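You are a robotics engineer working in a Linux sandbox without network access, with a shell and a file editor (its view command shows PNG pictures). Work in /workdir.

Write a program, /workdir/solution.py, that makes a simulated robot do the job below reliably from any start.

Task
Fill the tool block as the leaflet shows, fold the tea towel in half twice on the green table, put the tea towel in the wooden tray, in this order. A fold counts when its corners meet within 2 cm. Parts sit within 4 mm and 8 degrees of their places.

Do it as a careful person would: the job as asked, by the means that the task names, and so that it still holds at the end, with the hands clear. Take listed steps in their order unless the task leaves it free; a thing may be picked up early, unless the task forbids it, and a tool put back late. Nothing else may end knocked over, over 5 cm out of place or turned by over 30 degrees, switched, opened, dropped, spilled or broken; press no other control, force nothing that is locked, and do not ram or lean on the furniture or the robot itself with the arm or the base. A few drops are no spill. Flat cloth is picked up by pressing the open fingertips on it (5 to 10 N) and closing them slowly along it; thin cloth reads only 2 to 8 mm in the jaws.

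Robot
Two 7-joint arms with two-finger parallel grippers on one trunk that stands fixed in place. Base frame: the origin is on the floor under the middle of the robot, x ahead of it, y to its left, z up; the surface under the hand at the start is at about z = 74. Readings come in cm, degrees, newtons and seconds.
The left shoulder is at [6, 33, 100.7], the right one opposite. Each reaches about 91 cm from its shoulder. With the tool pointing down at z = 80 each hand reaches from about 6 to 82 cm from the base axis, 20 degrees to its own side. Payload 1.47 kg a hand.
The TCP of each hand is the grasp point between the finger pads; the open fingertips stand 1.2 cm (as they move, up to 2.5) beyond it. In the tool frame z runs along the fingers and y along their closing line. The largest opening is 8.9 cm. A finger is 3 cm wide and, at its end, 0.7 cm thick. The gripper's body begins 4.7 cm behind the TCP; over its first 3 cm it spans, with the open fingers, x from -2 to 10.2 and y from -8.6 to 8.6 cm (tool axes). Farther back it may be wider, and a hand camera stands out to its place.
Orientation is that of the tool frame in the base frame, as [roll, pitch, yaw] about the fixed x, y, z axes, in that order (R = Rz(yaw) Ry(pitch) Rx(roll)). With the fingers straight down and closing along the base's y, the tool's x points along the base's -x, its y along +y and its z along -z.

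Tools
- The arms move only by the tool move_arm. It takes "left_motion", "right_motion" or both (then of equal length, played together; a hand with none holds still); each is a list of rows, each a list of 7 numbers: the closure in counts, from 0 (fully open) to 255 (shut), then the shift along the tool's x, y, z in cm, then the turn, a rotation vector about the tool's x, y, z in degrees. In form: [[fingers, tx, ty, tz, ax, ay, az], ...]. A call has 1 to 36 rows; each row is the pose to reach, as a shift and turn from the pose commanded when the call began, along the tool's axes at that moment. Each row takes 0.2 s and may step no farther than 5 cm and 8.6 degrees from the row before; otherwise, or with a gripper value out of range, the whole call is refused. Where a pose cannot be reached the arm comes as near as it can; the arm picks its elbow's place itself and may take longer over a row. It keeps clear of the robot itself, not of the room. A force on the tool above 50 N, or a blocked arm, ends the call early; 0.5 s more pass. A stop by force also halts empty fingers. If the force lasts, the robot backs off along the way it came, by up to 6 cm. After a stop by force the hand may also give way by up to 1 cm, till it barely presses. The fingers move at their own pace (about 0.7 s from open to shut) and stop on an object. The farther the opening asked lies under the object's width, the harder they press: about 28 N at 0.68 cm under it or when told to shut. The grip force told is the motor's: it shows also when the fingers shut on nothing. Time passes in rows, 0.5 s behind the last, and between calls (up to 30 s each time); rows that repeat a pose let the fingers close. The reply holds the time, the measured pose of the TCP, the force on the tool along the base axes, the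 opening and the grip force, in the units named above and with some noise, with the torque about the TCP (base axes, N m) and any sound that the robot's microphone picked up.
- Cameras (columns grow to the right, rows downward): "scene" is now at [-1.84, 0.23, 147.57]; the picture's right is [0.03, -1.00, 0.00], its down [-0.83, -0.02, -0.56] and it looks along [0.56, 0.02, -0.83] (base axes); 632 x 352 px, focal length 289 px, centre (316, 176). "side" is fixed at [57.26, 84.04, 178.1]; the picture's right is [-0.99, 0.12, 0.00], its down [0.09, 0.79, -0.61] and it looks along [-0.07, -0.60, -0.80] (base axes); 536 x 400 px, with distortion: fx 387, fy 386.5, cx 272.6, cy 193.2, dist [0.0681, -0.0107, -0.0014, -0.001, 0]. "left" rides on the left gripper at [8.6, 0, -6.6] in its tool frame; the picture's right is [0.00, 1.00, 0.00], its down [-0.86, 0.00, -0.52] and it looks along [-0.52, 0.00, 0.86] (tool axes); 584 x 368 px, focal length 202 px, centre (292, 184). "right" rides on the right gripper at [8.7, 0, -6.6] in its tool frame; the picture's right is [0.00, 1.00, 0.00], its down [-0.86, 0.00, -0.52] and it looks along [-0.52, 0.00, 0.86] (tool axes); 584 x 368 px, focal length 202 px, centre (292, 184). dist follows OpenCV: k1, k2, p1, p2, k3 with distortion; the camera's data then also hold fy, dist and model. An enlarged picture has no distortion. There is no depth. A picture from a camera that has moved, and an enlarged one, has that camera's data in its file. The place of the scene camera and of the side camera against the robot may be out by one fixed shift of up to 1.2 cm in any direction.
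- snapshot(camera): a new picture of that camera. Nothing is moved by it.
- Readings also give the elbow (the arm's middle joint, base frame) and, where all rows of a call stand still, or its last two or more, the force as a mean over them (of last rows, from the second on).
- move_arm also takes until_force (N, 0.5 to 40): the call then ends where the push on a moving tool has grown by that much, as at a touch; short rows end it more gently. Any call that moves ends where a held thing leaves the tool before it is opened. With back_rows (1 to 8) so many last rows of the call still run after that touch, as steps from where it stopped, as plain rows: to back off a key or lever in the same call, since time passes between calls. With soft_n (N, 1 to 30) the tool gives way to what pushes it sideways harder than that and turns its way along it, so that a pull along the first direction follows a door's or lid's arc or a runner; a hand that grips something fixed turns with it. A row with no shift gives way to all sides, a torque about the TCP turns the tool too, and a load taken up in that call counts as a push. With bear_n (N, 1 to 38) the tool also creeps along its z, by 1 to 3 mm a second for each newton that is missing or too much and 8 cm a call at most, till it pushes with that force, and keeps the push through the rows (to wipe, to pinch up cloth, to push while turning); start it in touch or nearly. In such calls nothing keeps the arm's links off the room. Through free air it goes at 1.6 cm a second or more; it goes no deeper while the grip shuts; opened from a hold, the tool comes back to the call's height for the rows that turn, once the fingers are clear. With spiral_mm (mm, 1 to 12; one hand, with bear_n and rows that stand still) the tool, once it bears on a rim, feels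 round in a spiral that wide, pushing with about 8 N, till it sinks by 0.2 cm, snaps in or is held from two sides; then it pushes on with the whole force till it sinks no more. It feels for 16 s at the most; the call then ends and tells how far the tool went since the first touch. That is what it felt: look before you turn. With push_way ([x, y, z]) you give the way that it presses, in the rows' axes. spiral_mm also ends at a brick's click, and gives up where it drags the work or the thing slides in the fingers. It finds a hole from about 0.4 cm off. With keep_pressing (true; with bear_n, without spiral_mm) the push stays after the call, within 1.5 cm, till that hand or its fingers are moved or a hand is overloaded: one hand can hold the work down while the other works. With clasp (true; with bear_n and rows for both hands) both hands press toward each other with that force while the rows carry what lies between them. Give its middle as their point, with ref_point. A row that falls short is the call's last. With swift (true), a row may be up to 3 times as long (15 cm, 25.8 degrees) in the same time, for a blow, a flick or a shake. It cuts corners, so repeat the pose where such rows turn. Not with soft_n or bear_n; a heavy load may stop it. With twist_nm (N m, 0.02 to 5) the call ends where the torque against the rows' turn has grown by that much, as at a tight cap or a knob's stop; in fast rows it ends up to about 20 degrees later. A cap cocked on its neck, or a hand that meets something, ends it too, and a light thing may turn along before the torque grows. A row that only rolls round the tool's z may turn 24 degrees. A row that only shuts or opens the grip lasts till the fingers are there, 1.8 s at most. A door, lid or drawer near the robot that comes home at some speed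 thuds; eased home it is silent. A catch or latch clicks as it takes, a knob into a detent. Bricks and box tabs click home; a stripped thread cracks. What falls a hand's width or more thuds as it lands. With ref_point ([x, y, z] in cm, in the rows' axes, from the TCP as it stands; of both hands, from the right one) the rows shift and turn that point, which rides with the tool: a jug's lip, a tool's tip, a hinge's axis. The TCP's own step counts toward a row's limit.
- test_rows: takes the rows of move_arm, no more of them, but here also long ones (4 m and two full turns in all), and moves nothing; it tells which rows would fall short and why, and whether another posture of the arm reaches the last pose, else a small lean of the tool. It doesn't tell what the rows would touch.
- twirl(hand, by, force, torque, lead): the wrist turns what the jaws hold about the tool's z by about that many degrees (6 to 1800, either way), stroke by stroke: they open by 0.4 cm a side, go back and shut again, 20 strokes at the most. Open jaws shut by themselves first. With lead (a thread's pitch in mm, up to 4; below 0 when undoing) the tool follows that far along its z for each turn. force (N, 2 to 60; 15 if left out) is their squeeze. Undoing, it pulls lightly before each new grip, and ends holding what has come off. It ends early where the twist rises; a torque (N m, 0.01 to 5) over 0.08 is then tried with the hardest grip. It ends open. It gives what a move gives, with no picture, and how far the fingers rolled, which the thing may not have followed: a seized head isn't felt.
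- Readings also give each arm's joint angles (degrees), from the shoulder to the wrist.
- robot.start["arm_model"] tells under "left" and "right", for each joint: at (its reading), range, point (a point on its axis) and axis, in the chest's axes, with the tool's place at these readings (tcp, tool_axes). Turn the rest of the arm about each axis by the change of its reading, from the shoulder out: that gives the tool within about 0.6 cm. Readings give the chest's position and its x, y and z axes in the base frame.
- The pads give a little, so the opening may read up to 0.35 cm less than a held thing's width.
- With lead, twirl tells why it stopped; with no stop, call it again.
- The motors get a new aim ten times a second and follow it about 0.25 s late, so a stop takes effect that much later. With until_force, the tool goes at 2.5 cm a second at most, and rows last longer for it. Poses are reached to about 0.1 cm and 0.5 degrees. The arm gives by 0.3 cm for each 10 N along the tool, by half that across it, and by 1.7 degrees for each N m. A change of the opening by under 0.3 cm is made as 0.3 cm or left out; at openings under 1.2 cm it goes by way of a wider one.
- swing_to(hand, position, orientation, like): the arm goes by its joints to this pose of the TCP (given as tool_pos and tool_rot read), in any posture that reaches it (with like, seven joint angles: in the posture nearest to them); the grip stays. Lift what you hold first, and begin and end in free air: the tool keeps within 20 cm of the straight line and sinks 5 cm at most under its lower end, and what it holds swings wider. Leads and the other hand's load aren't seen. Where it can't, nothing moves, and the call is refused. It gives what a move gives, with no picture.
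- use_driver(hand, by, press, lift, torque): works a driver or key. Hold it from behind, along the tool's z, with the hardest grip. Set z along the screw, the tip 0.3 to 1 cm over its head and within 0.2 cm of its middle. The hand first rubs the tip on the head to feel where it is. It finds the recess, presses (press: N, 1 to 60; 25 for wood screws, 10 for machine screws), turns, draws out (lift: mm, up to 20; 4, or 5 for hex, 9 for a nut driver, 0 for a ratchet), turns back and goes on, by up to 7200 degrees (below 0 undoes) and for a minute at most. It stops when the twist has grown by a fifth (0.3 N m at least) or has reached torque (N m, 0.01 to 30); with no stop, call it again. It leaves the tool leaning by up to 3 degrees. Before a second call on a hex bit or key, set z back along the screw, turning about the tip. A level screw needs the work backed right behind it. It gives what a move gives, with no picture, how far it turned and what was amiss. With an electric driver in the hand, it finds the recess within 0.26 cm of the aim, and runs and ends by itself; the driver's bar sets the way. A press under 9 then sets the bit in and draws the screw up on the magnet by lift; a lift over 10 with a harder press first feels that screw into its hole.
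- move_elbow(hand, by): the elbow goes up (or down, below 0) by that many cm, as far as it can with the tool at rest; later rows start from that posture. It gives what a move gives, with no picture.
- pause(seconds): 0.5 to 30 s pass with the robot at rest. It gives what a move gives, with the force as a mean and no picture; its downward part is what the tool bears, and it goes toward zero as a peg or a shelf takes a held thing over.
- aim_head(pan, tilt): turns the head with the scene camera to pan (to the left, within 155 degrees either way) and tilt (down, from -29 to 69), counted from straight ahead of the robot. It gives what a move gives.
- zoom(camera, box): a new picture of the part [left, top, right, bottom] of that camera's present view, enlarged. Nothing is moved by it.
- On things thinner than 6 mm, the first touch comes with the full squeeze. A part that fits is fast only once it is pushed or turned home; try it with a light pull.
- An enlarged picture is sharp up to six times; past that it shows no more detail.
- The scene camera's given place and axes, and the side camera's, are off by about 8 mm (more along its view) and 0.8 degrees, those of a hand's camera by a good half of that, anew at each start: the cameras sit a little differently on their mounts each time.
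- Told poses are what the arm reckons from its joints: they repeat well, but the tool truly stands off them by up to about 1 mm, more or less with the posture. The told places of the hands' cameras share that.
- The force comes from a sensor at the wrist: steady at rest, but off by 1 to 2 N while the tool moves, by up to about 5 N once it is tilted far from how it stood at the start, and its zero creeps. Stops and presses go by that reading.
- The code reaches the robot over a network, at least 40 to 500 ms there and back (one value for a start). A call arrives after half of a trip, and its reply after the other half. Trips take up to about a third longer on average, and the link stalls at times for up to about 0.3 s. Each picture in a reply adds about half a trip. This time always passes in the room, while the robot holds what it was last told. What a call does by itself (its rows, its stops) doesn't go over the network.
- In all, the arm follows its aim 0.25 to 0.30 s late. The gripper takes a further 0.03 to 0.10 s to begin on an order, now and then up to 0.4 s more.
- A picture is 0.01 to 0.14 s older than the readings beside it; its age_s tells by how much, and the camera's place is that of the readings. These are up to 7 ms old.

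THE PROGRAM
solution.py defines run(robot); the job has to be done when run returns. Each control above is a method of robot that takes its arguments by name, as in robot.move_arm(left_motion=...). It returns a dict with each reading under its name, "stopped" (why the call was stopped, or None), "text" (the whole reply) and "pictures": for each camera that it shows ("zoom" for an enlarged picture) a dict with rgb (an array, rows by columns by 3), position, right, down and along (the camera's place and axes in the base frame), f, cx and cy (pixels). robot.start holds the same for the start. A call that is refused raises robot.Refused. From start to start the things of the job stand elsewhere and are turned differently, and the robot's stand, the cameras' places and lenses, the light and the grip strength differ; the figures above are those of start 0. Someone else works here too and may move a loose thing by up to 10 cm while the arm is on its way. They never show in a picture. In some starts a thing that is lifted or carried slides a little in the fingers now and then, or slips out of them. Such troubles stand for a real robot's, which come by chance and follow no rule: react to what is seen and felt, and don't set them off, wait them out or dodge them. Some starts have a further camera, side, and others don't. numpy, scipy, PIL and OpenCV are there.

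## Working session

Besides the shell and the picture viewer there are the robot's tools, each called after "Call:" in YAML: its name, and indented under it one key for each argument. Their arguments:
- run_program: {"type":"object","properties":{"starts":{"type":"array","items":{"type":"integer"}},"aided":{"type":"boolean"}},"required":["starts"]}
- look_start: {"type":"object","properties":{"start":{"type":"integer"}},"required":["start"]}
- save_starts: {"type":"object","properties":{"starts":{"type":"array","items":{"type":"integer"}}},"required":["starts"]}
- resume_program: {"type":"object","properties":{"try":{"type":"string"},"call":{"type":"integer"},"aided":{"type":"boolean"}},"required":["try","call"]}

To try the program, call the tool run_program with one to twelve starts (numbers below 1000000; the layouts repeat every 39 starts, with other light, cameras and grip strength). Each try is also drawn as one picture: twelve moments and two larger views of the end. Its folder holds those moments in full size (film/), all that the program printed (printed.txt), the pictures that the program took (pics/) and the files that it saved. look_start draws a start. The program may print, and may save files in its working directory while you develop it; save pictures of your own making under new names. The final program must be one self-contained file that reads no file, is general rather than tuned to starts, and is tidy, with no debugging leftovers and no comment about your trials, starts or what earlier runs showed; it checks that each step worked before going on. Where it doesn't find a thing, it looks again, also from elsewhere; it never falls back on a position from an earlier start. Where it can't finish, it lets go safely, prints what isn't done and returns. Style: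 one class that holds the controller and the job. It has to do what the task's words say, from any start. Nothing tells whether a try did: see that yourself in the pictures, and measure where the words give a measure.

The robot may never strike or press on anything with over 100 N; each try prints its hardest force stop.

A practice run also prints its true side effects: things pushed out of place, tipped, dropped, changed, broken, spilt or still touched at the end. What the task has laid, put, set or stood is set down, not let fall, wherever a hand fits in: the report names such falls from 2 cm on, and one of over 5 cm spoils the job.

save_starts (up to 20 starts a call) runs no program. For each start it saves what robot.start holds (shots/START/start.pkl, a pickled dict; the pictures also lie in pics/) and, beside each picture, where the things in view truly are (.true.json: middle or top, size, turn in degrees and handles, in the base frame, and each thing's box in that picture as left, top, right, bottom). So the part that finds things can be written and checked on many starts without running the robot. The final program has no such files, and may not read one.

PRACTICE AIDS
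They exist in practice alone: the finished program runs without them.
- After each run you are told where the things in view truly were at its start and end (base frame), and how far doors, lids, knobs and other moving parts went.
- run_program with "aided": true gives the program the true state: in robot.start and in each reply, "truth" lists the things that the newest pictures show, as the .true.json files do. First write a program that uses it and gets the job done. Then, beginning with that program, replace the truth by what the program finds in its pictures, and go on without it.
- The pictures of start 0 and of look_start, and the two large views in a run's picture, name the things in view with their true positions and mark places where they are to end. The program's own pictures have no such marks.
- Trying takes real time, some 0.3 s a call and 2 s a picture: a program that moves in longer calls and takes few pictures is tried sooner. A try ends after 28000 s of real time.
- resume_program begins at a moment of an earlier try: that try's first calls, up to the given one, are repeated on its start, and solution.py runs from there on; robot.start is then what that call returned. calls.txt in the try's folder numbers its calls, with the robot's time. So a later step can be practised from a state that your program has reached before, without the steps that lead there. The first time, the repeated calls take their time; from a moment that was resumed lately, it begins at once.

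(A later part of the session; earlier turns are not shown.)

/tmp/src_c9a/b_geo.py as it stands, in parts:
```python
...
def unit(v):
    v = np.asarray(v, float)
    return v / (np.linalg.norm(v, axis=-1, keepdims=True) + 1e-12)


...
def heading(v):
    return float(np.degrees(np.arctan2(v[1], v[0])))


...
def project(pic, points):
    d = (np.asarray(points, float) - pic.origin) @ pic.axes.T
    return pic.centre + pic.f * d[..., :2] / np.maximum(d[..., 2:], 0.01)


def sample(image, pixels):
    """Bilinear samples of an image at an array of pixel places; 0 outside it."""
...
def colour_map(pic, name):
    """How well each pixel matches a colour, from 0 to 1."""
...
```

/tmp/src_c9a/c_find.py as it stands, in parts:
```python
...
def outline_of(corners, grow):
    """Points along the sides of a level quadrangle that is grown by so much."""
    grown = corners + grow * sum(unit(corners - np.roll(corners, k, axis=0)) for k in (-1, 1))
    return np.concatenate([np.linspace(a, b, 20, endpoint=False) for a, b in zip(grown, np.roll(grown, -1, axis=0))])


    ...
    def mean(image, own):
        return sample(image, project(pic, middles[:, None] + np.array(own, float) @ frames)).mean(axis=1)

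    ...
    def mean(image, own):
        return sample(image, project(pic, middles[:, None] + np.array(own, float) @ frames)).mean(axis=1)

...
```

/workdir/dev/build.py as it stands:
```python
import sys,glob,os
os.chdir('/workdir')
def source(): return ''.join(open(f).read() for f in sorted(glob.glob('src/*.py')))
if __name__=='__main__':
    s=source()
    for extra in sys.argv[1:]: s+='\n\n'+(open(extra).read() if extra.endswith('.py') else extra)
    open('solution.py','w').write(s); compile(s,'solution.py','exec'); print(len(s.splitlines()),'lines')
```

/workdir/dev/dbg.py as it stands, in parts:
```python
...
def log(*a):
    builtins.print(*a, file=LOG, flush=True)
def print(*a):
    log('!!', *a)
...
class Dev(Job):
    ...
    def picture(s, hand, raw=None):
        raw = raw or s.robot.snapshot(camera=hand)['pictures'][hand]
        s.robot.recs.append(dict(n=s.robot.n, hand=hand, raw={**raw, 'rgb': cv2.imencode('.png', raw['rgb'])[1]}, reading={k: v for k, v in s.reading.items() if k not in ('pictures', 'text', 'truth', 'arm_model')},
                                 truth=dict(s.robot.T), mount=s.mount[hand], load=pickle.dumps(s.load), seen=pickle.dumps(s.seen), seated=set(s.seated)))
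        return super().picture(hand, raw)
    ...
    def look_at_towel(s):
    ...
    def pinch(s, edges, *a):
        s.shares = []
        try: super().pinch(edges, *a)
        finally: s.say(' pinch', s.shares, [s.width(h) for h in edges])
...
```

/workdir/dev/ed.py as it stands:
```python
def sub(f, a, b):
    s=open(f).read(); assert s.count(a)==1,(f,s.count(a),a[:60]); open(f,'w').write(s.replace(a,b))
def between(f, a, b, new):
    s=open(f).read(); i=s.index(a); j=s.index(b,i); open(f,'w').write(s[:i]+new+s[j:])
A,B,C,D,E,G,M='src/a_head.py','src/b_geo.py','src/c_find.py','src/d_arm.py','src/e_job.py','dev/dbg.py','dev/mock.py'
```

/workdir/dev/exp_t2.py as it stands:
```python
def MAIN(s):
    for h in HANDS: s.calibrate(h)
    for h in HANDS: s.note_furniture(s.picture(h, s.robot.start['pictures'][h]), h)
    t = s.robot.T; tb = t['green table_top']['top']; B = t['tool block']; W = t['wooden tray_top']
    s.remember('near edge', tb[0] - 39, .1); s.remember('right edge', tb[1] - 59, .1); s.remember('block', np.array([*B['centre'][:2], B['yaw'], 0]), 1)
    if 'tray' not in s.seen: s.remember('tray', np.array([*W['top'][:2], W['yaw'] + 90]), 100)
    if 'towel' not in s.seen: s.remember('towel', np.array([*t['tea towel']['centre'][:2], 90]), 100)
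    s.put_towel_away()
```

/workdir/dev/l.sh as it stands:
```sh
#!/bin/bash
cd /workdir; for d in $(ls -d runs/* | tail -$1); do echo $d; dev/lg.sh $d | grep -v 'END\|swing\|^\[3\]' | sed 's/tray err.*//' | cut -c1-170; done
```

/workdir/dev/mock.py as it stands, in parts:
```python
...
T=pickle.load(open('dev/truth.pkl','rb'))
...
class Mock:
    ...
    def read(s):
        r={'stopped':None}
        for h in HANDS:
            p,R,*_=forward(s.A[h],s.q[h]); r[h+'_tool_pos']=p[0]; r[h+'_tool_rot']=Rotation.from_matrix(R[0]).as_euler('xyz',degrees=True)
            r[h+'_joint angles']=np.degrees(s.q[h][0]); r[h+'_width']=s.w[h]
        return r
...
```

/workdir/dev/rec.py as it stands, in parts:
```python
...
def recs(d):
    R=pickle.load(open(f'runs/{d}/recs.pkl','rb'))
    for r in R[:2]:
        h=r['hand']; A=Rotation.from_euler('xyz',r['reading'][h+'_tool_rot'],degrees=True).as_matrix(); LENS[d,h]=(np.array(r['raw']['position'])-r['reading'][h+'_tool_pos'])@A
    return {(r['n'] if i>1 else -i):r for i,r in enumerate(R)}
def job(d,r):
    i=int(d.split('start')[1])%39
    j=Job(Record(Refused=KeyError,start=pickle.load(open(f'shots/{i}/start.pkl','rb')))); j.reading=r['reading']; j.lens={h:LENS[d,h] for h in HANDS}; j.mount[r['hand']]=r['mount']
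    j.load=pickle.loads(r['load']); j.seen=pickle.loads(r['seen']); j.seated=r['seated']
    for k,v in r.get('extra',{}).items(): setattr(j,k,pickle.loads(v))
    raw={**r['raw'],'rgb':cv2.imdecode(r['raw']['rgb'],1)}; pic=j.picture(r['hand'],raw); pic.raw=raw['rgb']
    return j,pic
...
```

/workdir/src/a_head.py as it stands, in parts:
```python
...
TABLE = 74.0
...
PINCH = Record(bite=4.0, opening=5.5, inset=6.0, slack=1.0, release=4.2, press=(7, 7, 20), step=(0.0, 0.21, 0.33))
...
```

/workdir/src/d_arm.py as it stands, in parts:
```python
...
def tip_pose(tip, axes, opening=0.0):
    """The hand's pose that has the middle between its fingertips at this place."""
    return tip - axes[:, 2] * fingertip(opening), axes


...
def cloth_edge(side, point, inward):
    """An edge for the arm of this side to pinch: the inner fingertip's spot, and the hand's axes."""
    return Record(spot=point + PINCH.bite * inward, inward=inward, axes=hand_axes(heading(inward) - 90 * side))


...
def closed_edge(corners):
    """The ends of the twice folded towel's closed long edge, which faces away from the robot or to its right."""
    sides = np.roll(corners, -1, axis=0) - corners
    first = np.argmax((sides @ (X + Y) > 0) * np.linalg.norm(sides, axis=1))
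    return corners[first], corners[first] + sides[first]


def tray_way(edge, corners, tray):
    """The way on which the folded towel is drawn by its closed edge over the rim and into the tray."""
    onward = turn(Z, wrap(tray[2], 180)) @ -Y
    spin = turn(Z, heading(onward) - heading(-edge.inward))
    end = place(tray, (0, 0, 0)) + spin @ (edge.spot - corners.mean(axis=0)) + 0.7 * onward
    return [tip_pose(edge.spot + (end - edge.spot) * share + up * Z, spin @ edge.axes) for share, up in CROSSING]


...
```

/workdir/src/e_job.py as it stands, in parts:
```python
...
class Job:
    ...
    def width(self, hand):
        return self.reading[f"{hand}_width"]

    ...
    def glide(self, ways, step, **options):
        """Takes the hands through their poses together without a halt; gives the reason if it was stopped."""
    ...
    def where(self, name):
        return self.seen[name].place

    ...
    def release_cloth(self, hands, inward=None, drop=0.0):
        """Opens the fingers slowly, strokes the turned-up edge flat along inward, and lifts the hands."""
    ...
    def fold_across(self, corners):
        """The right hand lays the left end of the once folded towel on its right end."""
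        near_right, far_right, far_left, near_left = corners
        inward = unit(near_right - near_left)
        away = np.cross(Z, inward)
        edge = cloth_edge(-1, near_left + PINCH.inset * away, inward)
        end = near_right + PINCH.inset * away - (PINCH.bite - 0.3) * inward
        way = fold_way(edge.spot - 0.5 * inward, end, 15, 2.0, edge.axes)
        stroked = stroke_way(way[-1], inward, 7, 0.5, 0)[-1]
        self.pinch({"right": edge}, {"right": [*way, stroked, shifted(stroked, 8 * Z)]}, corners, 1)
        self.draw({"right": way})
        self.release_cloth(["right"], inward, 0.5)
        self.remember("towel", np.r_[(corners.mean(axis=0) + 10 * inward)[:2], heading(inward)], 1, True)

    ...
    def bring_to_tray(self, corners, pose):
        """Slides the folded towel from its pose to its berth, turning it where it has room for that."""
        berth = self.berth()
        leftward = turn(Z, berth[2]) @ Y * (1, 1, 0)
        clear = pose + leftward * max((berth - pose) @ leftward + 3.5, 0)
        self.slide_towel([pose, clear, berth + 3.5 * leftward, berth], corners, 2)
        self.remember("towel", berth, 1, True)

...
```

View /workdir/view/a.png

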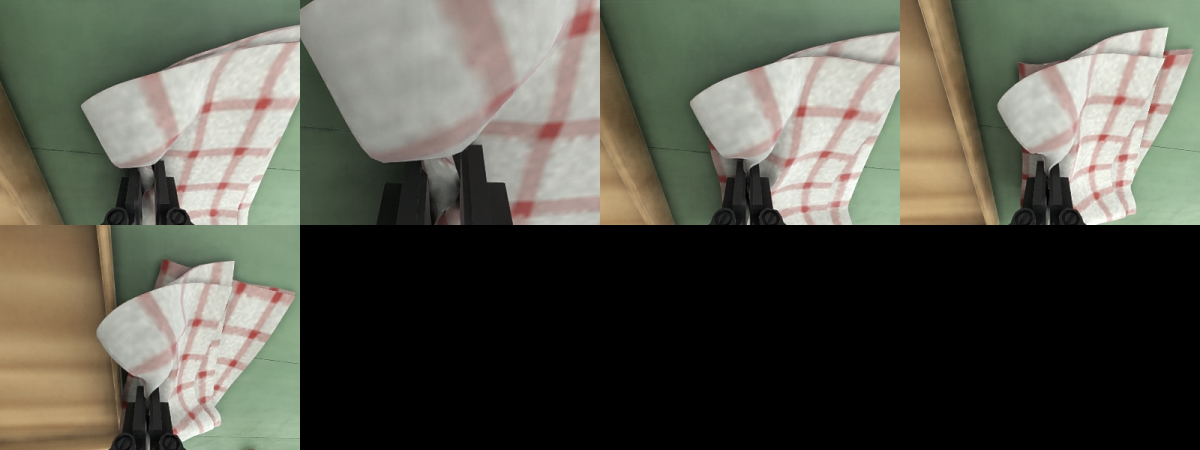

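```bash
cd /workdir; grep -h "folds 0" runs/045*/log.txt | sed -E 's/.*err//; s/ +/ /g'; python - <<'E'
exec(open('dev/ed.py').read())
sub(E,"end = near_right + PINCH.inset * away - (PINCH.bite - 0.3) * inward","end = near_right + (PINCH.inset - 0.3) * away - PINCH.bite * inward")
E
cat > dev/exp_y.py <<'E'
VARS = [dict(), dict(bite=2.6), dict(bite=5.2), dict(step=0, press=8), dict(press=12), dict(press=28)]
def cycle_(s, c):
    first, last = closed_edge(c)
    pose = np.r_[c.mean(axis=0)[:2], heading(last - first)]
    s.bring_to_tray(c, pose); k0 = int(abs(c.sum()) * 100) % 5
    for k in range(6):
        V = VARS[0 if k == 0 else 1 + (k + k0) % 5]
        PINCH.press = (7, 7, V.get('press', 20)); PINCH.step = (0, .21, V.get('step', .33)); PINCH.bite = V.get('bite', 4); PINCH.opening = PINCH.bite + 1.5
        c = s.look_at_towel(); first, last = closed_edge(c)
        edge = cloth_edge(1, first + .47 * (last - first), np.cross(Z, unit(last - first)))
        way = tray_way(edge, c, s.where('tray'))
        if V.get('step') == 0: s.load_share = lambda *a: .5
        try: s.pinch({'right': edge}, {'right': way}, c, 2)
        except RuntimeError as e: log('ERR', e)
        s.__dict__.pop('load_share', None)
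        w0 = s.width('right'); s.glide({'right': [tip_pose(edge.spot + 2 * Z, edge.axes), tip_pose(edge.spot + 2 * edge.inward + 5 * Z, edge.axes)]}, 1.5)
        pic = s.picture('right'); cv2.imwrite(f'z_{k}.png', s.robot.recs[-1] and cv2.imdecode(s.robot.recs[-1]['raw']['rgb'], 1)[..., ::-1])
        s.robot.recs[-1]['edge'] = (first, last, edge.spot)
        log('CYC', k, V, s.shares, w0, '->', s.width('right'), 'z', round(s.robot.T['tea towel']['centre'][2] - TABLE, 1))
        s.glide({'right': [tip_pose(edge.spot - .5 * edge.inward + 2 * Z, edge.axes)]}, 1.5)
        s.release_cloth(['right'])
    s.look_at_towel(); raise KeyError
Dev.lay_in_tray = cycle_
_i = Dev.__init__
def init_(s, r): _i(s, r); s.troubles = (RuntimeError,)
Dev.__init__ = init_
E
python dev/build.py dev/dbg.py dev/exp_t2.py dev/exp_y.py
```

```text
 [-0. 0.3 0.1 0.5 0.3 0. 0.1 0. ]
 [ 0.2 0.5 0.2 0.2 0.4 -0.1 0.3 -0.3]
 [-0.1 0.5 -0. 0.6 0.2 0.1 0. -0.1]
 [0.2 0.4 0.1 0.7 0.3 0.3 0.2 0. ]
 [-0.3 0.1 -0.1 0.2 -0. -0.5 0.1 -0.4]
 [ 0.2 0.6 0.3 0.6 0.4 0.4 -0. 0. ]
 [0.3 0.6 0.2 1.1 0.4 0.5 0.1 0.1]
 [0.1 0.4 0.1 0.6 0.1 0.1 0.2 0.1]
2224 lines
```

Call:
run_program:
  starts: [15640,15649,15650,15660,15669,15675]
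  aided: true

```text
start 15640: the program ran to its end; ended at 286 s after 150 calls; force stops 1, the hardest at 50 N; side effects: none; picture: runs/047_start15640/film.png
truly, at the start (base frame, cm): tool block middle [61.5, 37.5, 76.0], turned -90.0 degrees; little spade middle [40.7, 29.3, 74.7], turned 171.0 degrees; little rake middle [31.8, 28.1, 74.7], turned 173.0 degrees; little tamper middle [45.3, 33.1, 74.7], turned -180.0 degrees; little brush middle [36.1, 31.4, 74.7], turned -180.0 degrees; little dibber middle [50.0, 26.7, 74.7], turned 167.0 degrees; gravel vial middle [78.3, -8.0, 77.0], turned -59.0 degrees; sand vial middle [63.2, -1.7, 77.0], turned -170.0 degrees; charcoal vial middle [73.3, -16.0, 77.0], turned 92.0 degrees; chalk vial middle [69.7, 6.4, 77.0], turned 8.0 degrees; bark vial middle [69.9, -1.0, 77.0], turned 100.0 degrees; tea towel middle [43.7, -1.8, 74.1], its own corners [[27.3, -21.0, 74.1], [55.3, -23.4, 74.1], [59.4, 16.6, 74.1], [31.3, 19.1, 74.1]], 100% lying open; green table top [66.5, 0.0, 74.0], turned 90.0 degrees; wooden tray top [46.1, -38.8, 74.5], turned 99.0 degrees; wooden tray middle [46.1, -38.8, 75.4], turned -81.0 degrees
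truly, at the end (base frame, cm): tool block middle [61.5, 37.5, 76.0], turned -90.0 degrees; little spade middle [40.7, 29.3, 74.7], turned 171.0 degrees; little rake middle [31.8, 28.1, 74.7], turned 173.0 degrees; little tamper middle [45.3, 33.1, 74.7], turned -180.0 degrees; little brush middle [36.1, 31.4, 74.7], turned -180.0 degrees; little dibber middle [50.0, 26.7, 74.7], turned 167.0 degrees; gravel vial middle [78.3, -8.0, 77.0], turned -59.0 degrees; sand vial middle [63.2, -1.7, 77.0], turned -170.0 degrees; charcoal vial middle [73.3, -16.0, 77.0], turned 92.0 degrees; chalk vial middle [69.7, 6.4, 77.0], turned 8.0 degrees; bark vial middle [69.9, -1.0, 77.0], turned 100.0 degrees; tea towel middle [43.8, -19.2, 74.8], its own corners [[34.4, -11.0, 74.1], [34.7, -12.2, 74.3], [34.7, -11.7, 74.8], [36.0, -13.1, 75.0]], 25% lying open; green table top [66.5, 0.0, 74.0], turned 90.0 degrees; wooden tray top [46.1, -38.8, 74.5], turned 99.0 degrees; wooden tray middle [46.1, -38.8, 75.4], turned -81.0 degrees; folded yellow t-shirt middle [51.5, 76.8, 77.1], turned -89.0 degrees

start 15649: the program ran to its end; ended at 280 s after 127 calls; force stops 0; side effects: none; picture: runs/047_start15649/film.png
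truly, at the start (base frame, cm): tool block middle [58.4, 25.4, 76.0], turned -86.0 degrees; little spade middle [40.5, 24.9, 74.7], turned -175.0 degrees; little rake middle [30.4, 25.9, 74.7], turned -173.0 degrees; little tamper middle [45.3, 23.1, 74.7], turned -180.0 degrees; little brush middle [35.7, 23.7, 74.7], turned -178.0 degrees; little dibber middle [49.5, 17.4, 74.7], turned -171.0 degrees; gravel vial middle [61.7, -5.4, 77.0], turned -170.0 degrees; sand vial middle [76.2, -5.6, 77.0], turned -76.0 degrees; charcoal vial middle [79.6, -18.9, 77.0], turned -17.0 degrees; chalk vial middle [73.9, -18.1, 77.0], turned -21.0 degrees; bark vial middle [65.0, 5.0, 77.0], turned -136.0 degrees; tea towel middle [42.8, -14.1, 74.1], its own corners [[27.4, -34.1, 74.1], [55.6, -35.1, 74.1], [57.5, 5.1, 74.1], [29.4, 6.1, 74.1]], 100% lying open; green table top [66.5, -10.0, 74.0], turned 90.0 degrees; wooden tray top [57.1, -48.0, 74.5], turned 105.0 degrees; tool block leaflet middle [84.9, 22.4, 87.3], turned -85.0 degrees
truly, at the end (base frame, cm): tool block middle [58.4, 25.4, 76.0], turned -86.0 degrees; little spade middle [40.5, 24.9, 74.7], turned -175.0 degrees; little rake middle [30.4, 25.9, 74.7], turned -173.0 degrees; little tamper middle [45.3, 23.1, 74.7], turned -180.0 degrees; little brush middle [35.7, 23.7, 74.7], turned -178.0 degrees; little dibber middle [49.5, 17.4, 74.7], turned -171.0 degrees; gravel vial middle [61.7, -5.4, 77.0], turned -170.0 degrees; sand vial middle [76.2, -5.6, 77.0], turned -76.0 degrees; charcoal vial middle [79.6, -18.9, 77.0], turned -17.0 degrees; chalk vial middle [73.9, -18.1, 77.0], turned -21.0 degrees; bark vial middle [65.0, 5.0, 77.0], turned -136.0 degrees; tea towel middle [52.1, -27.4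, 74.8], its own corners [[41.1, -23.3, 74.1], [41.4, -23.6, 74.3], [41.0, -23.1, 74.4], [42.6, -23.8, 74.8]], 25% lying open; green table top [66.5, -10.0, 74.0], turned 90.0 degrees; wooden tray top [57.2, -48.3, 74.5], turned 105.0 degrees; wooden tray middle [57.2, -48.3, 75.4], turned -75.0 degrees; folded yellow t-shirt middle [51.5, 66.8, 77.1], turned -89.0 degrees

start 15650: the program ran to its end; ended at 284 s after 116 calls; force stops 0; side effects: none; picture: runs/047_start15650/film.png
truly, at the start (base frame, cm): tool block middle [61.7, 39.0, 76.0], turned 101.0 degrees; little spade middle [40.5, 30.6, 74.7], turned -180.0 degrees; little rake middle [30.1, 37.2, 74.7], turned -176.0 degrees; little tamper middle [44.3, 29.8, 74.7], turned -177.0 degrees; little brush middle [35.9, 29.7, 74.7], turned -179.0 degrees; little dibber middle [51.8, 31.9, 74.7], turned -177.0 degrees; gravel vial middle [64.1, 1.5, 77.0], turned -94.0 degrees; sand vial middle [65.2, -19.1, 77.0], turned -141.0 degrees; charcoal vial middle [79.8, -10.1, 77.0], turned -64.0 degrees; chalk vial middle [69.9, -1.9, 77.0], turned -22.0 degrees; bark vial middle [67.7, 16.5, 77.0], turned -131.0 degrees; tea towel middle [44.1, -1.5, 74.1], its own corners [[29.5, -22.1, 74.1], [57.6, -22.0, 74.1], [58.1, 18.2, 74.1], [29.9, 18.2, 74.1]], 100% lying open; green table top [66.5, 0.0, 74.0], turned 90.0 degrees; wooden tray top [45.1, -39.1, 74.5], turned 111.0 degrees; wooden tray middle [45.1, -39.1, 75.4], turned -69.0 degrees; tool block leaflet middle [81.5, 31.7, 87.3], turned -90.0 degrees
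truly, at the end (base frame, cm): tool block middle [61.7, 39.0, 76.0], turned 101.0 degrees; little spade middle [40.5, 30.6, 74.7], turned -180.0 degrees; little rake middle [30.1, 37.2, 74.7], turned -176.0 degrees; little tamper middle [44.3, 29.8, 74.7], turned -177.0 degrees; little brush middle [35.9, 29.7, 74.7], turned -179.0 degrees; little dibber middle [51.8, 31.9, 74.7], turned -177.0 degrees; gravel vial middle [64.1, 1.5, 77.0], turned -94.0 degrees; sand vial middle [65.2, -19.1, 77.0], turned -141.0 degrees; charcoal vial middle [79.8, -10.1, 77.0], turned -64.0 degrees; chalk vial middle [69.9, -1.9, 77.0], turned -22.0 degrees; bark vial middle [67.7, 16.5, 77.0], turned -131.0 degrees; tea towel middle [44.1, -1.5, 74.1], its own corners [[29.5, -22.1, 74.1], [57.6, -22.0, 74.1], [58.1, 18.2, 74.1], [29.9, 18.2, 74.1]], 100% lying open; green table top [66.5, 0.0, 74.0], turned 90.0 degrees; wooden tray top [45.1, -39.1, 74.5], turned 111.0 degrees; wooden tray middle [45.1, -39.1, 75.4], turned -69.0 degrees; tool block leaflet middle [81.5, 31.7, 87.3], turned -90.0 degrees

start 15660: the program ran to its end; ended at 339 s after 151 calls; force stops 2, the hardest at 50 N; side effects: none; picture: runs/047_start15660/film.png
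truly, at the start (base frame, cm): tool block middle [58.6, 27.5, 76.0], turned -85.0 degrees; little spade middle [40.1, 30.1, 74.7], turned -177.0 degrees; little rake middle [30.9, 32.2, 74.7], turned -178.0 degrees; little tamper middle [45.3, 31.7, 74.7], turned 179.0 degrees; little brush middle [36.1, 26.4, 74.7], turned -180.0 degrees; little dibber middle [49.4, 26.8, 74.7], turned -177.0 degrees; gravel vial middle [72.2, 6.2, 77.0], turned -147.0 degrees; sand vial middle [66.0, 3.1, 77.0], turned -88.0 degrees; charcoal vial middle [72.3, -1.3, 77.0], turned 81.0 degrees; chalk vial middle [62.8, -9.8, 77.0], turned 0.0 degrees; bark vial middle [65.4, -2.4, 77.0], turned -53.0 degrees; tea towel middle [44.7, -8.4, 74.1], its own corners [[29.9, -28.8, 74.1], [58.0, -29.1, 74.1], [58.9, 11.2, 74.1], [30.7, 11.4, 74.1]], 100% lying open; green table top [66.5, -5.0, 74.0], turned 90.0 degrees; wooden tray top [56.5, -43.7, 74.5], turned 86.0 degrees; wooden tray middle [56.5, -43.7, 75.4], turned -94.0 degrees
truly, at the end (base frame, cm): tool block middle [58.6, 27.5, 76.0], turned -85.0 degrees; little spade middle [40.1, 30.1, 74.7], turned -177.0 degrees; little rake middle [30.9, 32.2, 74.7], turned -178.0 degrees; little tamper middle [45.3, 31.7, 74.7], turned 179.0 degrees; little brush middle [36.1, 26.4, 74.7], turned -180.0 degrees; little dibber middle [49.4, 26.8, 74.7], turned -177.0 degrees; gravel vial middle [72.2, 6.2, 77.0], turned -147.0 degrees; sand vial middle [66.0, 3.1, 77.0], turned -88.0 degrees; charcoal vial middle [72.3, -1.3, 77.0], turned 81.0 degrees; chalk vial middle [62.8, -9.8, 77.0], turned 0.0 degrees; bark vial middle [65.4, -2.4, 77.0], turned -53.0 degrees; tea towel middle [57.9, -23.7, 74.8], its own corners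 [[50.3, -14.6, 74.1], [50.5, -15.4, 74.3], [50.4, -14.9, 74.4], [51.9, -14.4, 75.3]], 25% lying open; green table top [66.5, -5.0, 74.0], turned 90.0 degrees; wooden tray top [56.5, -43.7, 74.5], turned 86.0 degrees; wooden tray middle [56.5, -43.7, 75.4], turned -94.0 degrees; folded yellow t-shirt middle [51.5, 71.8, 77.1], turned -89.0 degrees

start 15669: the program ran to its end; ended at 345 s after 149 calls; force stops 0; side effects: none; picture: runs/047_start15669/film.png
truly, at the start (base frame, cm): tool block middle [60.5, 49.2, 76.0], turned -72.0 degrees; little spade middle [40.6, 40.0, 74.7], turned 172.0 degrees; little rake middle [30.4, 34.1, 74.7], turned 178.0 degrees; little tamper middle [45.3, 38.1, 74.7], turned -180.0 degrees; little brush middle [35.7, 37.1, 74.7], turned 177.0 degrees; little dibber middle [48.9, 38.5, 74.7], turned -179.0 degrees; gravel vial middle [66.7, 13.1, 77.0], turned -131.0 degrees; sand vial middle [74.7, 3.8, 77.0], turned 33.0 degrees; charcoal vial middle [63.4, -4.6, 77.0], turned 8.0 degrees; chalk vial middle [69.0, 3.4, 77.0], turned -73.0 degrees; bark vial middle [61.3, 13.5, 77.0], turned -98.0 degrees; tea towel middle [42.2, 2.1, 74.1], its own corners [[27.2, -18.3, 74.1], [55.4, -18.6, 74.1], [56.5, 21.6, 74.1], [28.4, 22.0, 74.1]], 100% lying open; green table top [66.5, 5.0, 74.0], turned 90.0 degrees; wooden tray top [46.6, -33.8, 74.5], turned 88.0 degrees; wooden tray middle [46.6, -33.8, 75.4], turned -92.0 degrees
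truly, at the end (base frame, cm): tool block middle [60.5, 49.2, 76.0], turned -72.0 degrees; little spade middle [40.6, 40.0, 74.7], turned 172.0 degrees; little rake middle [30.4, 34.1, 74.7], turned 178.0 degrees; little tamper middle [45.3, 38.1, 74.7], turned -180.0 degrees; little brush middle [35.7, 37.1, 74.7], turned 177.0 degrees; little dibber middle [48.9, 38.5, 74.7], turned -179.0 degrees; gravel vial middle [66.7, 13.1, 77.0], turned -131.0 degrees; sand vial middle [74.7, 3.8, 77.0], turned 33.0 degrees; charcoal vial middle [63.4, -4.6, 77.0], turned 8.0 degrees; chalk vial middle [69.0, 3.4, 77.0], turned -73.0 degrees; bark vial middle [61.3, 13.5, 77.0], turned -98.0 degrees; tea towel middle [48.8, -13.1, 74.8], its own corners [[40.0, -5.0, 74.1], [40.3, -5.1, 74.3], [38.8, -6.8, 74.4], [39.4, -8.3, 75.2]], 26% lying open; green table top [66.5, 5.0, 74.0], turned 90.0 degrees; wooden tray top [46.6, -33.8, 74.5], turned 88.0 degrees; wooden tray middle [46.6, -33.8, 75.4], turned -92.0 degrees

start 15675: the program ran to its end; ended at 321 s after 149 calls; force stops 1, the hardest at 50 N; side effects: none; picture: runs/047_start15675/film.png
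truly, at the start (base frame, cm): tool block middle [59.3, 41.0, 76.0], turned -93.0 degrees; little spade middle [40.5, 35.2, 74.7], turned 179.0 degrees; little rake middle [30.0, 37.5, 74.7], turned 175.0 degrees; little tamper middle [44.8, 39.0, 74.7], turned -180.0 degrees; little brush middle [35.8, 35.1, 74.7], turned 177.0 degrees; little dibber middle [50.0, 42.7, 74.7], turned -175.0 degrees; gravel vial middle [73.9, -8.9, 77.0], turned 11.0 degrees; sand vial middle [62.5, 14.4, 77.0], turned -50.0 degrees; charcoal vial middle [70.4, 5.9, 77.0], turned 170.0 degrees; chalk vial middle [70.3, -1.1, 77.0], turned 3.0 degrees; bark vial middle [69.8, 18.6, 77.0], turned 55.0 degrees; tea towel middle [44.9, 4.0, 74.1], its own corners [[29.9, -16.4, 74.1], [58.1, -16.7, 74.1], [59.2, 23.5, 74.1], [31.1, 23.9, 74.1]], 100% lying open; green table top [66.5, 5.0, 74.0], turned 90.0 degrees; wooden tray top [49.5, -38.4, 74.5], turned 74.0 degrees
truly, at the end (base frame, cm): tool block middle [59.3, 41.0, 76.0], turned -93.0 degrees; little spade middle [40.5, 35.2, 74.7], turned 179.0 degrees; little rake middle [30.0, 37.5, 74.7], turned 175.0 degrees; little tamper middle [44.8, 39.0, 74.7], turned -180.0 degrees; little brush middle [35.8, 35.1, 74.7], turned 177.0 degrees; little dibber middle [50.0, 42.7, 74.7], turned -175.0 degrees; gravel vial middle [73.9, -8.9, 77.0], turned 11.0 degrees; sand vial middle [62.5, 14.4, 77.0], turned -50.0 degrees; charcoal vial middle [70.4, 5.9, 77.0], turned 170.0 degrees; chalk vial middle [70.3, -1.1, 77.0], turned 3.0 degrees; bark vial middle [69.8, 18.6, 77.0], turned 55.0 degrees; tea towel middle [55.1, -17.5, 74.7], its own corners [[48.0, -8.0, 74.1], [48.1, -8.3, 74.3], [47.7, -8.2, 74.4], [49.1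, -9.5, 75.1]], 24% lying open; green table top [66.5, 5.0, 74.0], turned 90.0 degrees; wooden tray top [52.0, -33.1, 74.5], turned 71.0 degrees; wooden tray middle [52.0, -33.1, 75.4], turned -109.0 degrees
```

```bash
cd /workdir; for d in runs/047*; do echo $d; grep -E "CYC|folds 2|!!|ERR" $d/log.txt | sed -E 's/ +/ /g; s/\[ /[/g; s/ \]/]/g;s/([ (\[-])0\./\1./g; s/\[[0-9]+ p[0-9]+ t[0-9]+\] //; s/towel folds 2 sides \[[^]]*\] miss//; s/tray err.*//' | awk '/CYC/{printf "%s |", $0; next}{print}' | cut -c1-150; done
```

```text
runs/047_start15640
 [.1 .4 .2] [-.8 . .3] [-.5 .9 1.2] MAX 1.58 
 [.4 .1 .2] [-.3 .9 .3] [.7 .9 1.1] MAX 1.58 
CYC 0 {} [-.0, -.01, .18] .93 -> .8 z 1.5 | [.4 . .2] [-.1 1.1 .2] [1.2 1.3 1.] MAX 2.03 
CYC 1 {'press': 28} [-.01, -.22, -.49, -.67] .99 -> .35 z 2.0 | [.5 .1 .2] [.3 1.1 .2] [1.6 .3 1.1] MAX 1.96 
CYC 2 {'bite': 2.6} [-.23, .31] .77 -> .32 z 1.6 | [.4 . .2] [.5 .6 .3] [1.7 -.4 1.] MAX 2.01 
CYC 3 {'bite': 5.2} [-.03, -.08, -.21, -.26] .64 -> .61 z 2.4 | [.4 -.9 .2] [.4 -.2 .3] [1.7 -.9 .9] MAX 2.12 
CYC 4 {'step': 0, 'press': 8} [] .45 -> .45 z 2.5 | [.4 -.6 .2] [.3 . .6] [1.7 -1.1 .9] MAX 2.22 
CYC 5 {'press': 12} [-.23, -.0, .97, .76] .35 -> .35 z 2.4 | [.3 -1.2 .2] [.3 -.7 .7] [1.6 -2.1 .9] MAX 2.79 
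runs/047_start15649
 [.5 .2 .2] [-1. . .] [-.7 .7 1.2] MAX 1.64 
 [.3 -.3 .2] [-.4 1. .] [.4 1. 1.1] MAX 1.58 
CYC 0 {} [.23] 1.16 -> 1.12 z 1.1 | [.3 -.3 .2] [-.2 .7 .2] [1. .1 .8] MAX 1.47 
CYC 1 {'step': 0, 'press': 8} [] .24 -> .24 z 1.4 | [.4 -.3 .2] [-.1 -.5 .3] [1.6 -.7 .9] MAX 1.96 
CYC 2 {'press': 12} [.14] .84 -> .76 z 2.2 | [.3 -.2 .2] [-.2 -.2 .3] [1.4 -.5 .8] MAX 1.70 
CYC 3 {'press': 28} [.26] 1.12 -> .96 z 1.8 | [.3 -.3 .2] [-.1 -.3 .3] [1.4 -.5 .8] MAX 1.69 
CYC 4 {'bite': 2.6} [.55] .84 -> .24 z 1.0 | [.3 -.1 .2] [-.1 -.5 .2] [1.6 -1.1 .7] MAX 2.06 
CYC 5 {'bite': 5.2} [.22] 1.24 -> .4 z 2.3 | [.3 -.3 .2] [-.1 .2 .3] [1.5 -.5 .7] MAX 1.79 
runs/047_start15650
!! Trying again: the towel isn't where it was seen.
!! Trying again: the towel isn't where it was seen.
!! Trying again: the towel isn't where it was seen.
!! Trying again: the towel isn't where it was seen.
!! Trying again: the towel isn't where it was seen.
!! Trying again: the towel isn't where it was seen.
!! Trying again: the towel isn't where it was seen.
!! Trying again: the towel isn't where it was seen.
!! Trying again: the towel isn't where it was seen.
!! Trying again: the towel isn't where it was seen.
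!! Trying again: the towel isn't where it was seen.
!! Trying again: the towel isn't where it was seen.
runs/047_start15660
 [.2 .3 .2] [-1.2 -.1 .1] [.1 -.7 1.1] MAX 1.75 
 [.3 -.2 .2] [-.2 1.1 .1] [-.7 -.1 1.1] MAX 1.64 
CYC 0 {} [-.05, -.08, .07, -.28] 1.47 -> 1.2 z 1.7 | [.3 -.6 .2] [. .4 .3] [. -.9 1.1] MAX 1.53 
CYC 1 {'press': 28} [-.45, -.56, -.72, -.66] 1.04 -> 1.04 z 2.1 | [.1 -.6 .2] [-.1 .4 .3] [.1 -.4 1.1] MAX 1.17 
CYC 2 {'bite': 2.6} [-.13, .31] .29 -> .24 z 1.1 | [.1 -.5 .2] [-.2 -.2 .3] [.4 -.2 1.2] MAX 1.28 
CYC 3 {'bite': 5.2} [-.3, -.33, -.25, -.31] 1.09 -> .4 z 2.4 | [.1 -.4 .2] [-.1 . .3] [.9 .5 1.1] MAX 1.51 
CYC 4 {'step': 0, 'press': 8} [] .32 -> .32 z 2.5 | [.1 -.4 .2] [. . .3] [1.5 .3 1.2] MAX 1.94 
CYC 5 {'press': 12} [-.09, .4] .77 -> .32 z 2.0 | [.2 -.8 .2] [.1 -.3 .3] [1.6 .2 1.2] MAX 2.01 
runs/047_start15669
 [-.1 .6 .2] [-.9 -.2 .4] [-.6 .9 1.3] MAX 1.69 
 [.6 .2 .2] [-.2 1. .4] [.9 .7 1.3] MAX 1.73 
CYC 0 {} [-.22, -.2, .01, -.16] .36 -> .24 z 1.7 | [.3 -.6 .2] [-.4 -.4 .3] [.9 -.5 1.1] MAX 1.53 
CYC 1 {'step': 0, 'press': 8} [] .4 -> .4 z 2.2 | [.3 -.3 .2] [-.4 -.1 .3] [1.2 . 1.2] MAX 1.84 
CYC 2 {'press': 12} [-.09, .26] 1.24 -> 1.2 z 1.5 | [.3 -.3 .2] [-.4 -.6 .2] [1.3 -.7 1.1] MAX 1.93 
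CYC 3 {'press': 28} [-.16, -.31, -.31, -.56] .84 -> .32 z 1.6 | [.4 -.2 .2] [-.5 -.4 .2] [.8 -1.3 1.1] MAX 1.88 
CYC 4 {'bite': 2.6} [-.02, .14] .48 -> .24 z 1.0 | [.4 -.3 .2] [-.9 -1.3 .3] [. -2.3 1.1] MAX 2.55 
CYC 5 {'bite': 5.2} [-.22, -.18, .08, -.46] .76 -> .56 z 2.2 | [.3 -.1 .2] [-1.2 -1.8 .3] [-.6 -3.3 1.1] MAX 3.53 
runs/047_start15675
 [.3 .2 .2] [-.8 -.2 .3] [-.3 .6 1.2] MAX 1.37 
 [.2 -.4 .2] [. .8 .3] [.7 .1 1.1] MAX 1.31 
CYC 0 {} [-.52, -.33, -.14, -.62] 1.25 -> 1.09 z 1.9 | [.2 -.3 .2] [. .5 .3] [1.1 .2 1.1] MAX 1.57 
CYC 1 {'bite': 2.6} [-.65, -.24, .46] .31 -> .27 z 1.7 | [.1 -.3 .2] [.1 .4 .3] [1.3 .2 1.1] MAX 1.71 
CYC 2 {'bite': 5.2} [-.6, -.45, -.19, -.63] .35 -> .31 z 2.5 | [. -.4 .2] [-.2 -.2 .3] [1.4 -1.4 1.] MAX 2.22 
CYC 3 {'step': 0, 'press': 8} [] .39 -> .35 z 2.6 | [. -.5 .2] [-.3 -.2 .3] [.9 -1.4 1.] MAX 1.94 
CYC 4 {'press': 12} [-.59, .07, .57] .66 -> .35 z 2.4 | [-.1 -.4 .2] [-.4 -.2 .3] [.8 -1.3 .9] MAX 1.77 
ERR the fingertips don't rest on the towel
CYC 5 {'press': 28} [-.06, -.65, -.72, -.67] 7.72 -> 5.54 z .7 | [.1 -.3 .2] [-.3 -.2 .3] [1.1 -1.5 1.] MAX 2.11 
```

```bash
cd /workdir; python - <<'E'
import cv2,glob,numpy as np,re
rows=[]
for d in sorted(glob.glob('runs/047*')):
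    L=[l for l in open(d+'/log.txt') if 'CYC' in l]
    if not L: continue
    r=[]
    for k,l in enumerate(L):
        im=cv2.resize(cv2.imread(f'{d}/z_{k}.png')[30:330,172:432],None,fx=.72,fy=.72,interpolation=cv2.INTER_AREA)
        cv2.putText(im,re.sub(r"[{}' ]",'',l[l.index('{'):l.index('}')])[:12]+' '+l.split('->')[1].split()[0],(2,12),0,.42,(0,255,255)); r.append(im)
    rows.append(np.hstack(r))
cv2.imwrite('view/a.png',np.vstack(rows))
E
```

```text
(no output)
```

View /workdir/view/a.png

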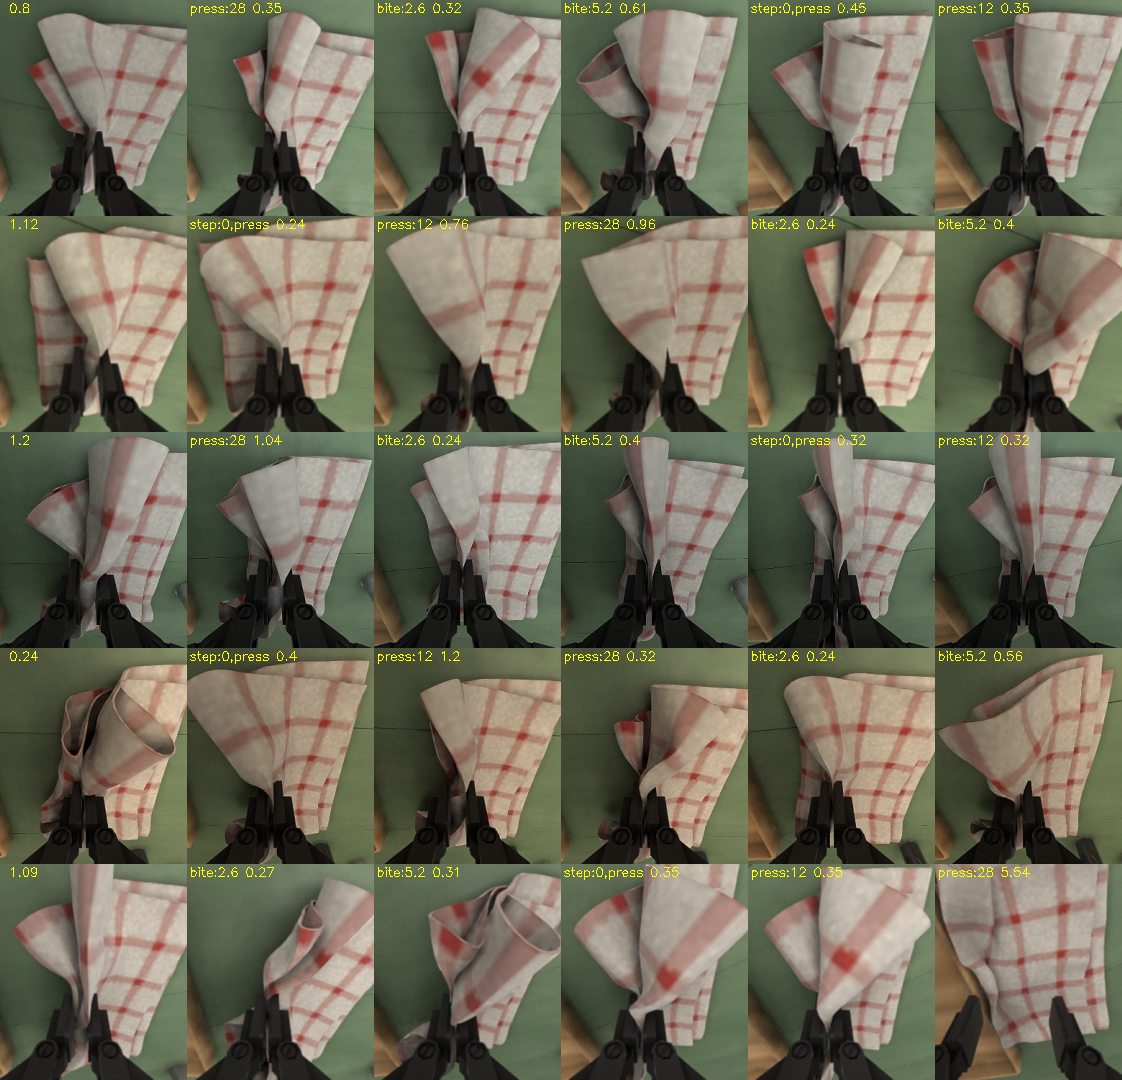

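```bash
cd /workdir; cat dev/rec.py | head -30; sed -n 165,236p src/b_geo.py; sed -n 239,268p src/e_job.py
```

```text
import sys,pickle
sys.path.insert(0,'/workdir/dev'); from build import source
exec(source())
np.set_printoptions(precision=2,suppress=True,linewidth=200)
LEN = dict(red=15.2, blue=14.2, yellow=14.2, purple=14.8, pink=15.0)
TNAME = {c: ('little ' + n if c in TOOLS else n) for c, n in NAMES.items()}
LENS={}
def recs(d):
    R=pickle.load(open(f'runs/{d}/recs.pkl','rb'))
    for r in R[:2]:
        h=r['hand']; A=Rotation.from_euler('xyz',r['reading'][h+'_tool_rot'],degrees=True).as_matrix(); LENS[d,h]=(np.array(r['raw']['position'])-r['reading'][h+'_tool_pos'])@A
    return {(r['n'] if i>1 else -i):r for i,r in enumerate(R)}
def job(d,r):
    i=int(d.split('start')[1])%39
    j=Job(Record(Refused=KeyError,start=pickle.load(open(f'shots/{i}/start.pkl','rb')))); j.reading=r['reading']; j.lens={h:LENS[d,h] for h in HANDS}; j.mount[r['hand']]=r['mount']
    j.load=pickle.loads(r['load']); j.seen=pickle.loads(r['seen']); j.seated=r['seated']
    for k,v in r.get('extra',{}).items(): setattr(j,k,pickle.loads(v))
    raw={**r['raw'],'rgb':cv2.imdecode(r['raw']['rgb'],1)}; pic=j.picture(r['hand'],raw); pic.raw=raw['rgb']
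    return j,pic
def true_part(r,c):
    t=r['truth'][TNAME[c]]
    if t['tilt']>45:
        u=turn(Z,t['yaw']-90)@X; return t['centre']-u*LEN.get(c,6)/2+Z*.05*(c in TOOLS),u
    return t['centre']-Z*LEN.get(c,6)/2,Z
def crop(pic,centre,half,k,marks=()):
    u,v=np.round(centre).astype(int); M=np.array([[k,0,k*(half-u)],[0,k,k*(half-v)]],float)
    im=cv2.warpAffine(pic.raw,M,(2*half*k,2*half*k),flags=cv2.INTER_CUBIC)
    for pts,col in marks:
        for p in project(pic,pts): cv2.circle(im,tuple(np.round((M@[*p,1])*16).astype(int)),16,col,-1,cv2.LINE_AA,4)
    return im
def develop(raw, eye, mount, balance=None):
    """A picture taken from eye, with its camera corrected by mount, and its hue, saturation and brightness."""
    axes = np.array([raw["right"], raw["down"], raw["along"]], float)
    pic = Record(origin=eye + mount[:3] @ axes, f=raw["f"], maps={}, views={},
                 axes=Rotation.from_rotvec(mount[3:], degrees=True).as_matrix() @ axes,
                 centre=np.array([raw["cx"], raw["cy"]]) - 0.5)
    pic.rgb = cv2.GaussianBlur(raw["rgb"].astype(np.float32), (0, 0), 0.6) + 2
    pic.free = np.ones(pic.rgb.shape[:2], np.float32)
    r, g, b = np.moveaxis(pic.rgb, 2, 0)
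    green = (g > 1.08 * r) & (g > 1.12 * b) & (r > 0.7 * b) & (g > 35)
    if green.mean() > 0.05 or (balance is None and green.any()):
        balance = np.median(pic.rgb[green], axis=0)
    pic.balance = np.array([90.0, 105.0, 80.0]) if balance is None else balance
    pic.log = np.log(pic.rgb / pic.balance).astype(np.float32)
    chroma = pic.log[..., [0, 2]] - pic.log[..., 1:2] - NEUTRAL
    pic.hue = np.degrees(np.arctan2(chroma[..., 1], chroma[..., 0]))
    pic.saturation = np.linalg.norm(chroma, axis=2)
    level = pic.log.mean(axis=2)
    lit = (green & (level > -0.7)).astype(np.float32)
    total, weight = (cv2.GaussianBlur(m[::8, ::8], (0, 0), min(pic.f / 70, 12)) for m in (level * lit, lit))
    pic.brightness = level - cv2.resize(total / (weight + 0.01), level.shape[::-1])
    return pic


def project(pic, points):
    d = (np.asarray(points, float) - pic.origin) @ pic.axes.T
    return pic.centre + pic.f * d[..., :2] / np.maximum(d[..., 2:], 0.01)


def sample(image, pixels):
    """Bilinear samples of an image at an array of pixel places; 0 outside it."""
    flat = np.clip(pixels.reshape(-1, 2), -9999, 9999).astype(np.float32)
    count = len(flat)
    flat = np.vstack([flat, np.zeros((1024 - count % 1024, 2), np.float32)]).reshape(-1, 1024, 2)
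    out = cv2.remap(image, flat, None, cv2.INTER_LINEAR).reshape((-1,) + image.shape[2:])
    return out[:count].reshape(pixels.shape[:-1] + image.shape[2:])


def colour_map(pic, name):
    """How well each pixel matches a colour, from 0 to 1."""
    def within(value, limits, soft):
        return np.clip(0.5 + np.minimum(value - limits[0], limits[1] - value) / soft, 0, 1)

    if name not in pic.maps:
        hue, spread, saturation, brightness = COLOURS[name]
        match = within(pic.saturation, saturation, 0.08) * within(pic.brightness, brightness, 0.2)
        if hue is not None:
            match *= within(wrap(pic.hue - hue), (-spread, spread), 0.6 * spread)
        pic.maps[name] = match.astype(np.float32)
    return pic.maps[name]


def silhouette(pic, points, grow=0.0):
    """The pixels that a convex body covers, grown by so many cm."""
    mask = np.zeros(pic.free.shape, np.uint8)
    depth = (points - pic.origin) @ pic.axes[2]
    if (depth > 1.5).sum() > 2:
        pixels = np.clip(project(pic, points[depth > 1.5]), -5000, 5000)
        hull = cv2.convexHull(np.round(pixels).astype(np.int32))
        cv2.fillConvexPoly(mask, hull, 1)
        cv2.polylines(mask, [hull], True, 1, int(min(2 * grow * pic.f / depth[depth > 1.5].mean(), 200)) + 1)
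    return mask


def covered(pic, clouds, grow):
    """The same picture, with what convex bodies hide in it marked as not free."""
    free = pic.free.copy()
    for points in clouds:
        free *= 1 - silhouette(pic, points, grow)
    return Record(**{**vars(pic), "free": free})


    def eye(self, hand):
        position, axes = self.pose(hand)
        return position + axes @ self.lens[hand]

    def calibrate(self, hand):
        """Finds how the hand's camera really sits, from the open fingers in its picture."""
        self.set_opening(hand, FULL_OPENING)
        for box in ([117, 130, 467, 350], [92, 110, 492, 362], [0, 0, 584, 368]):
            raw = self.robot.zoom(camera=hand, box=box)["pictures"]["zoom"]
            pic = develop(raw, self.eye(hand), np.zeros(6), self.balance[hand])
            mount = fit_mount(pic, self.pose(hand), self.width(hand))
            if mount is not None:
                self.mount[hand] = mount
                return True
        return False

    def picture(self, hand, raw=None):
        """A picture of the hand's camera, with the robot and the leaflet marked as not free."""
        raw = raw or self.robot.snapshot(camera=hand)["pictures"][hand]
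        pic = develop(raw, self.eye(hand), self.mount[hand], self.balance[hand])
        self.balance[hand] = pic.balance
        for seen_hand in HANDS:
            position, axes = self.pose(seen_hand)
            pieces = hand_pieces(round(self.width(seen_hand), 1))
            for piece in pieces[:-3] if seen_hand == hand else pieces:
                pic.free *= 1 - silhouette(pic, position + piece @ axes.T, 0.1 if seen_hand == hand else 1.0)
        links = link_points(self.arms[OTHER[hand]], self.joints(OTHER[hand]))[0]
        for ends in zip(links, links[1:]):
            pic.free *= 1 - silhouette(pic, np.array(ends), LINK_RADIUS)
        return pic
```

```bash
cd /workdir; cat > /tmp/a.py <<'E'
exec(open('dev/rec.py').read())
import glob
tiles=[]
def ortho(pic,o,u,v,a,b,k=9):
    A,Bb=np.meshgrid(np.arange(*a,1/k),np.arange(*b,1/k)); P=o+A[...,None]*u+Bb[...,None]*v
    return sample(pic.raw,project(pic,P)), sample(colour_map(pic,'green'),project(pic,P))
for d in sorted(glob.glob('runs/047*')):
    d=d[5:]; R=list(recs(d).values()); n=0
    for k,r in enumerate(R):
        if 'edge' in r and n<2:
            n+=1
            first,last,spot=r['edge']; inw=np.cross(Z,unit(last-first)); j,pic=job(d,R[k-1]); t=np.array(R[k-1]['truth']['tea towel']['own_corners'])
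            im,g=ortho(pic,spot+.2*Z,inw,unit(last-first),(-9,4),(-12,12))
            prof=g[9*10:9*14].mean(axis=0); e=-9+np.argmax((prof<.5)&(np.arange(len(prof))>9*1.5))/9
            print(d,n,'L1 depth',round((t[0]-spot)@inw,1),'L4',round((t[3]-spot)@inw,1),'edge at',round(e,1))
            im=np.ascontiguousarray(im)
            for x in (-5.5,-4,0): cv2.line(im,(int((x+9)*9),9*10),(int((x+9)*9),9*14),(255,255,0))
            tiles.append(im)
top=np.hstack(tiles)
d='047_start15650'; R=list(recs(d).values()); j,pic=job(d,R[3]); print([r['n'] for r in R][:6])
g=(colour_map(pic,'green')*255).astype(np.uint8)
bot=np.hstack([pic.raw,np.dstack([g]*3)]); bot=np.pad(bot,((0,0),(0,max(top.shape[1]-bot.shape[1],0)),(0,0))); top=np.pad(top,((0,0),(0,bot.shape[1]-top.shape[1]),(0,0)))
cv2.imwrite('view/a.png',np.vstack([top,bot])[...,::-1])
t=np.array(R[3]['truth']['tea towel']['own_corners']); p=project(pic,outline_of(t,-1.1)); print(sample(g,p)[sample(pic.free,p)>.99], sample(pic.saturation,p)[sample(pic.free,p)>.99], pic.balance)
E
python /tmp/a.py
```

```text
047_start15640 1 L1 depth 9.8 L4 10.5 edge at -4.1
047_start15640 2 L1 depth 9.1 L4 10.2 edge at -3.6
047_start15649 1 L1 depth 9.8 L4 10.7 edge at -4.3
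047_start15649 2 L1 depth 9.3 L4 9.2 edge at -4.1
047_start15660 1 L1 depth 9.2 L4 9.1 edge at -4.6
047_start15660 2 L1 depth 9.2 L4 8.3 edge at -3.2
047_start15669 1 L1 depth 9.7 L4 10.4 edge at -4.1
047_start15669 2 L1 depth 9.6 L4 9.1 edge at -3.8
047_start15675 1 L1 depth 9.6 L4 9.9 edge at -4.3
047_start15675 2 L1 depth 11.2 L4 11.7 edge at -7.4
[4, 4, 8, 15, 21, 24]
[  0   0   0   0 198 183 134  73   0   0   0   0   0   0   0   0   0   0   0   0   0   0   0   0   0   0   0   0   0   0   0   0   0] [0.25 0.16 0.14 0.28 0.16 0.19 0.19 0.13 0.12 0.24 0.17 0.19 0.19 0.36 0.16 0.2  0.2  0.61 0.13 0.04 0.22 0.03 0.19 0.02 0.03 0.02 0.04 0.14 0.15 0.17 0.13 0.45 0.06] [ 86.61 104.71  81.17]
```

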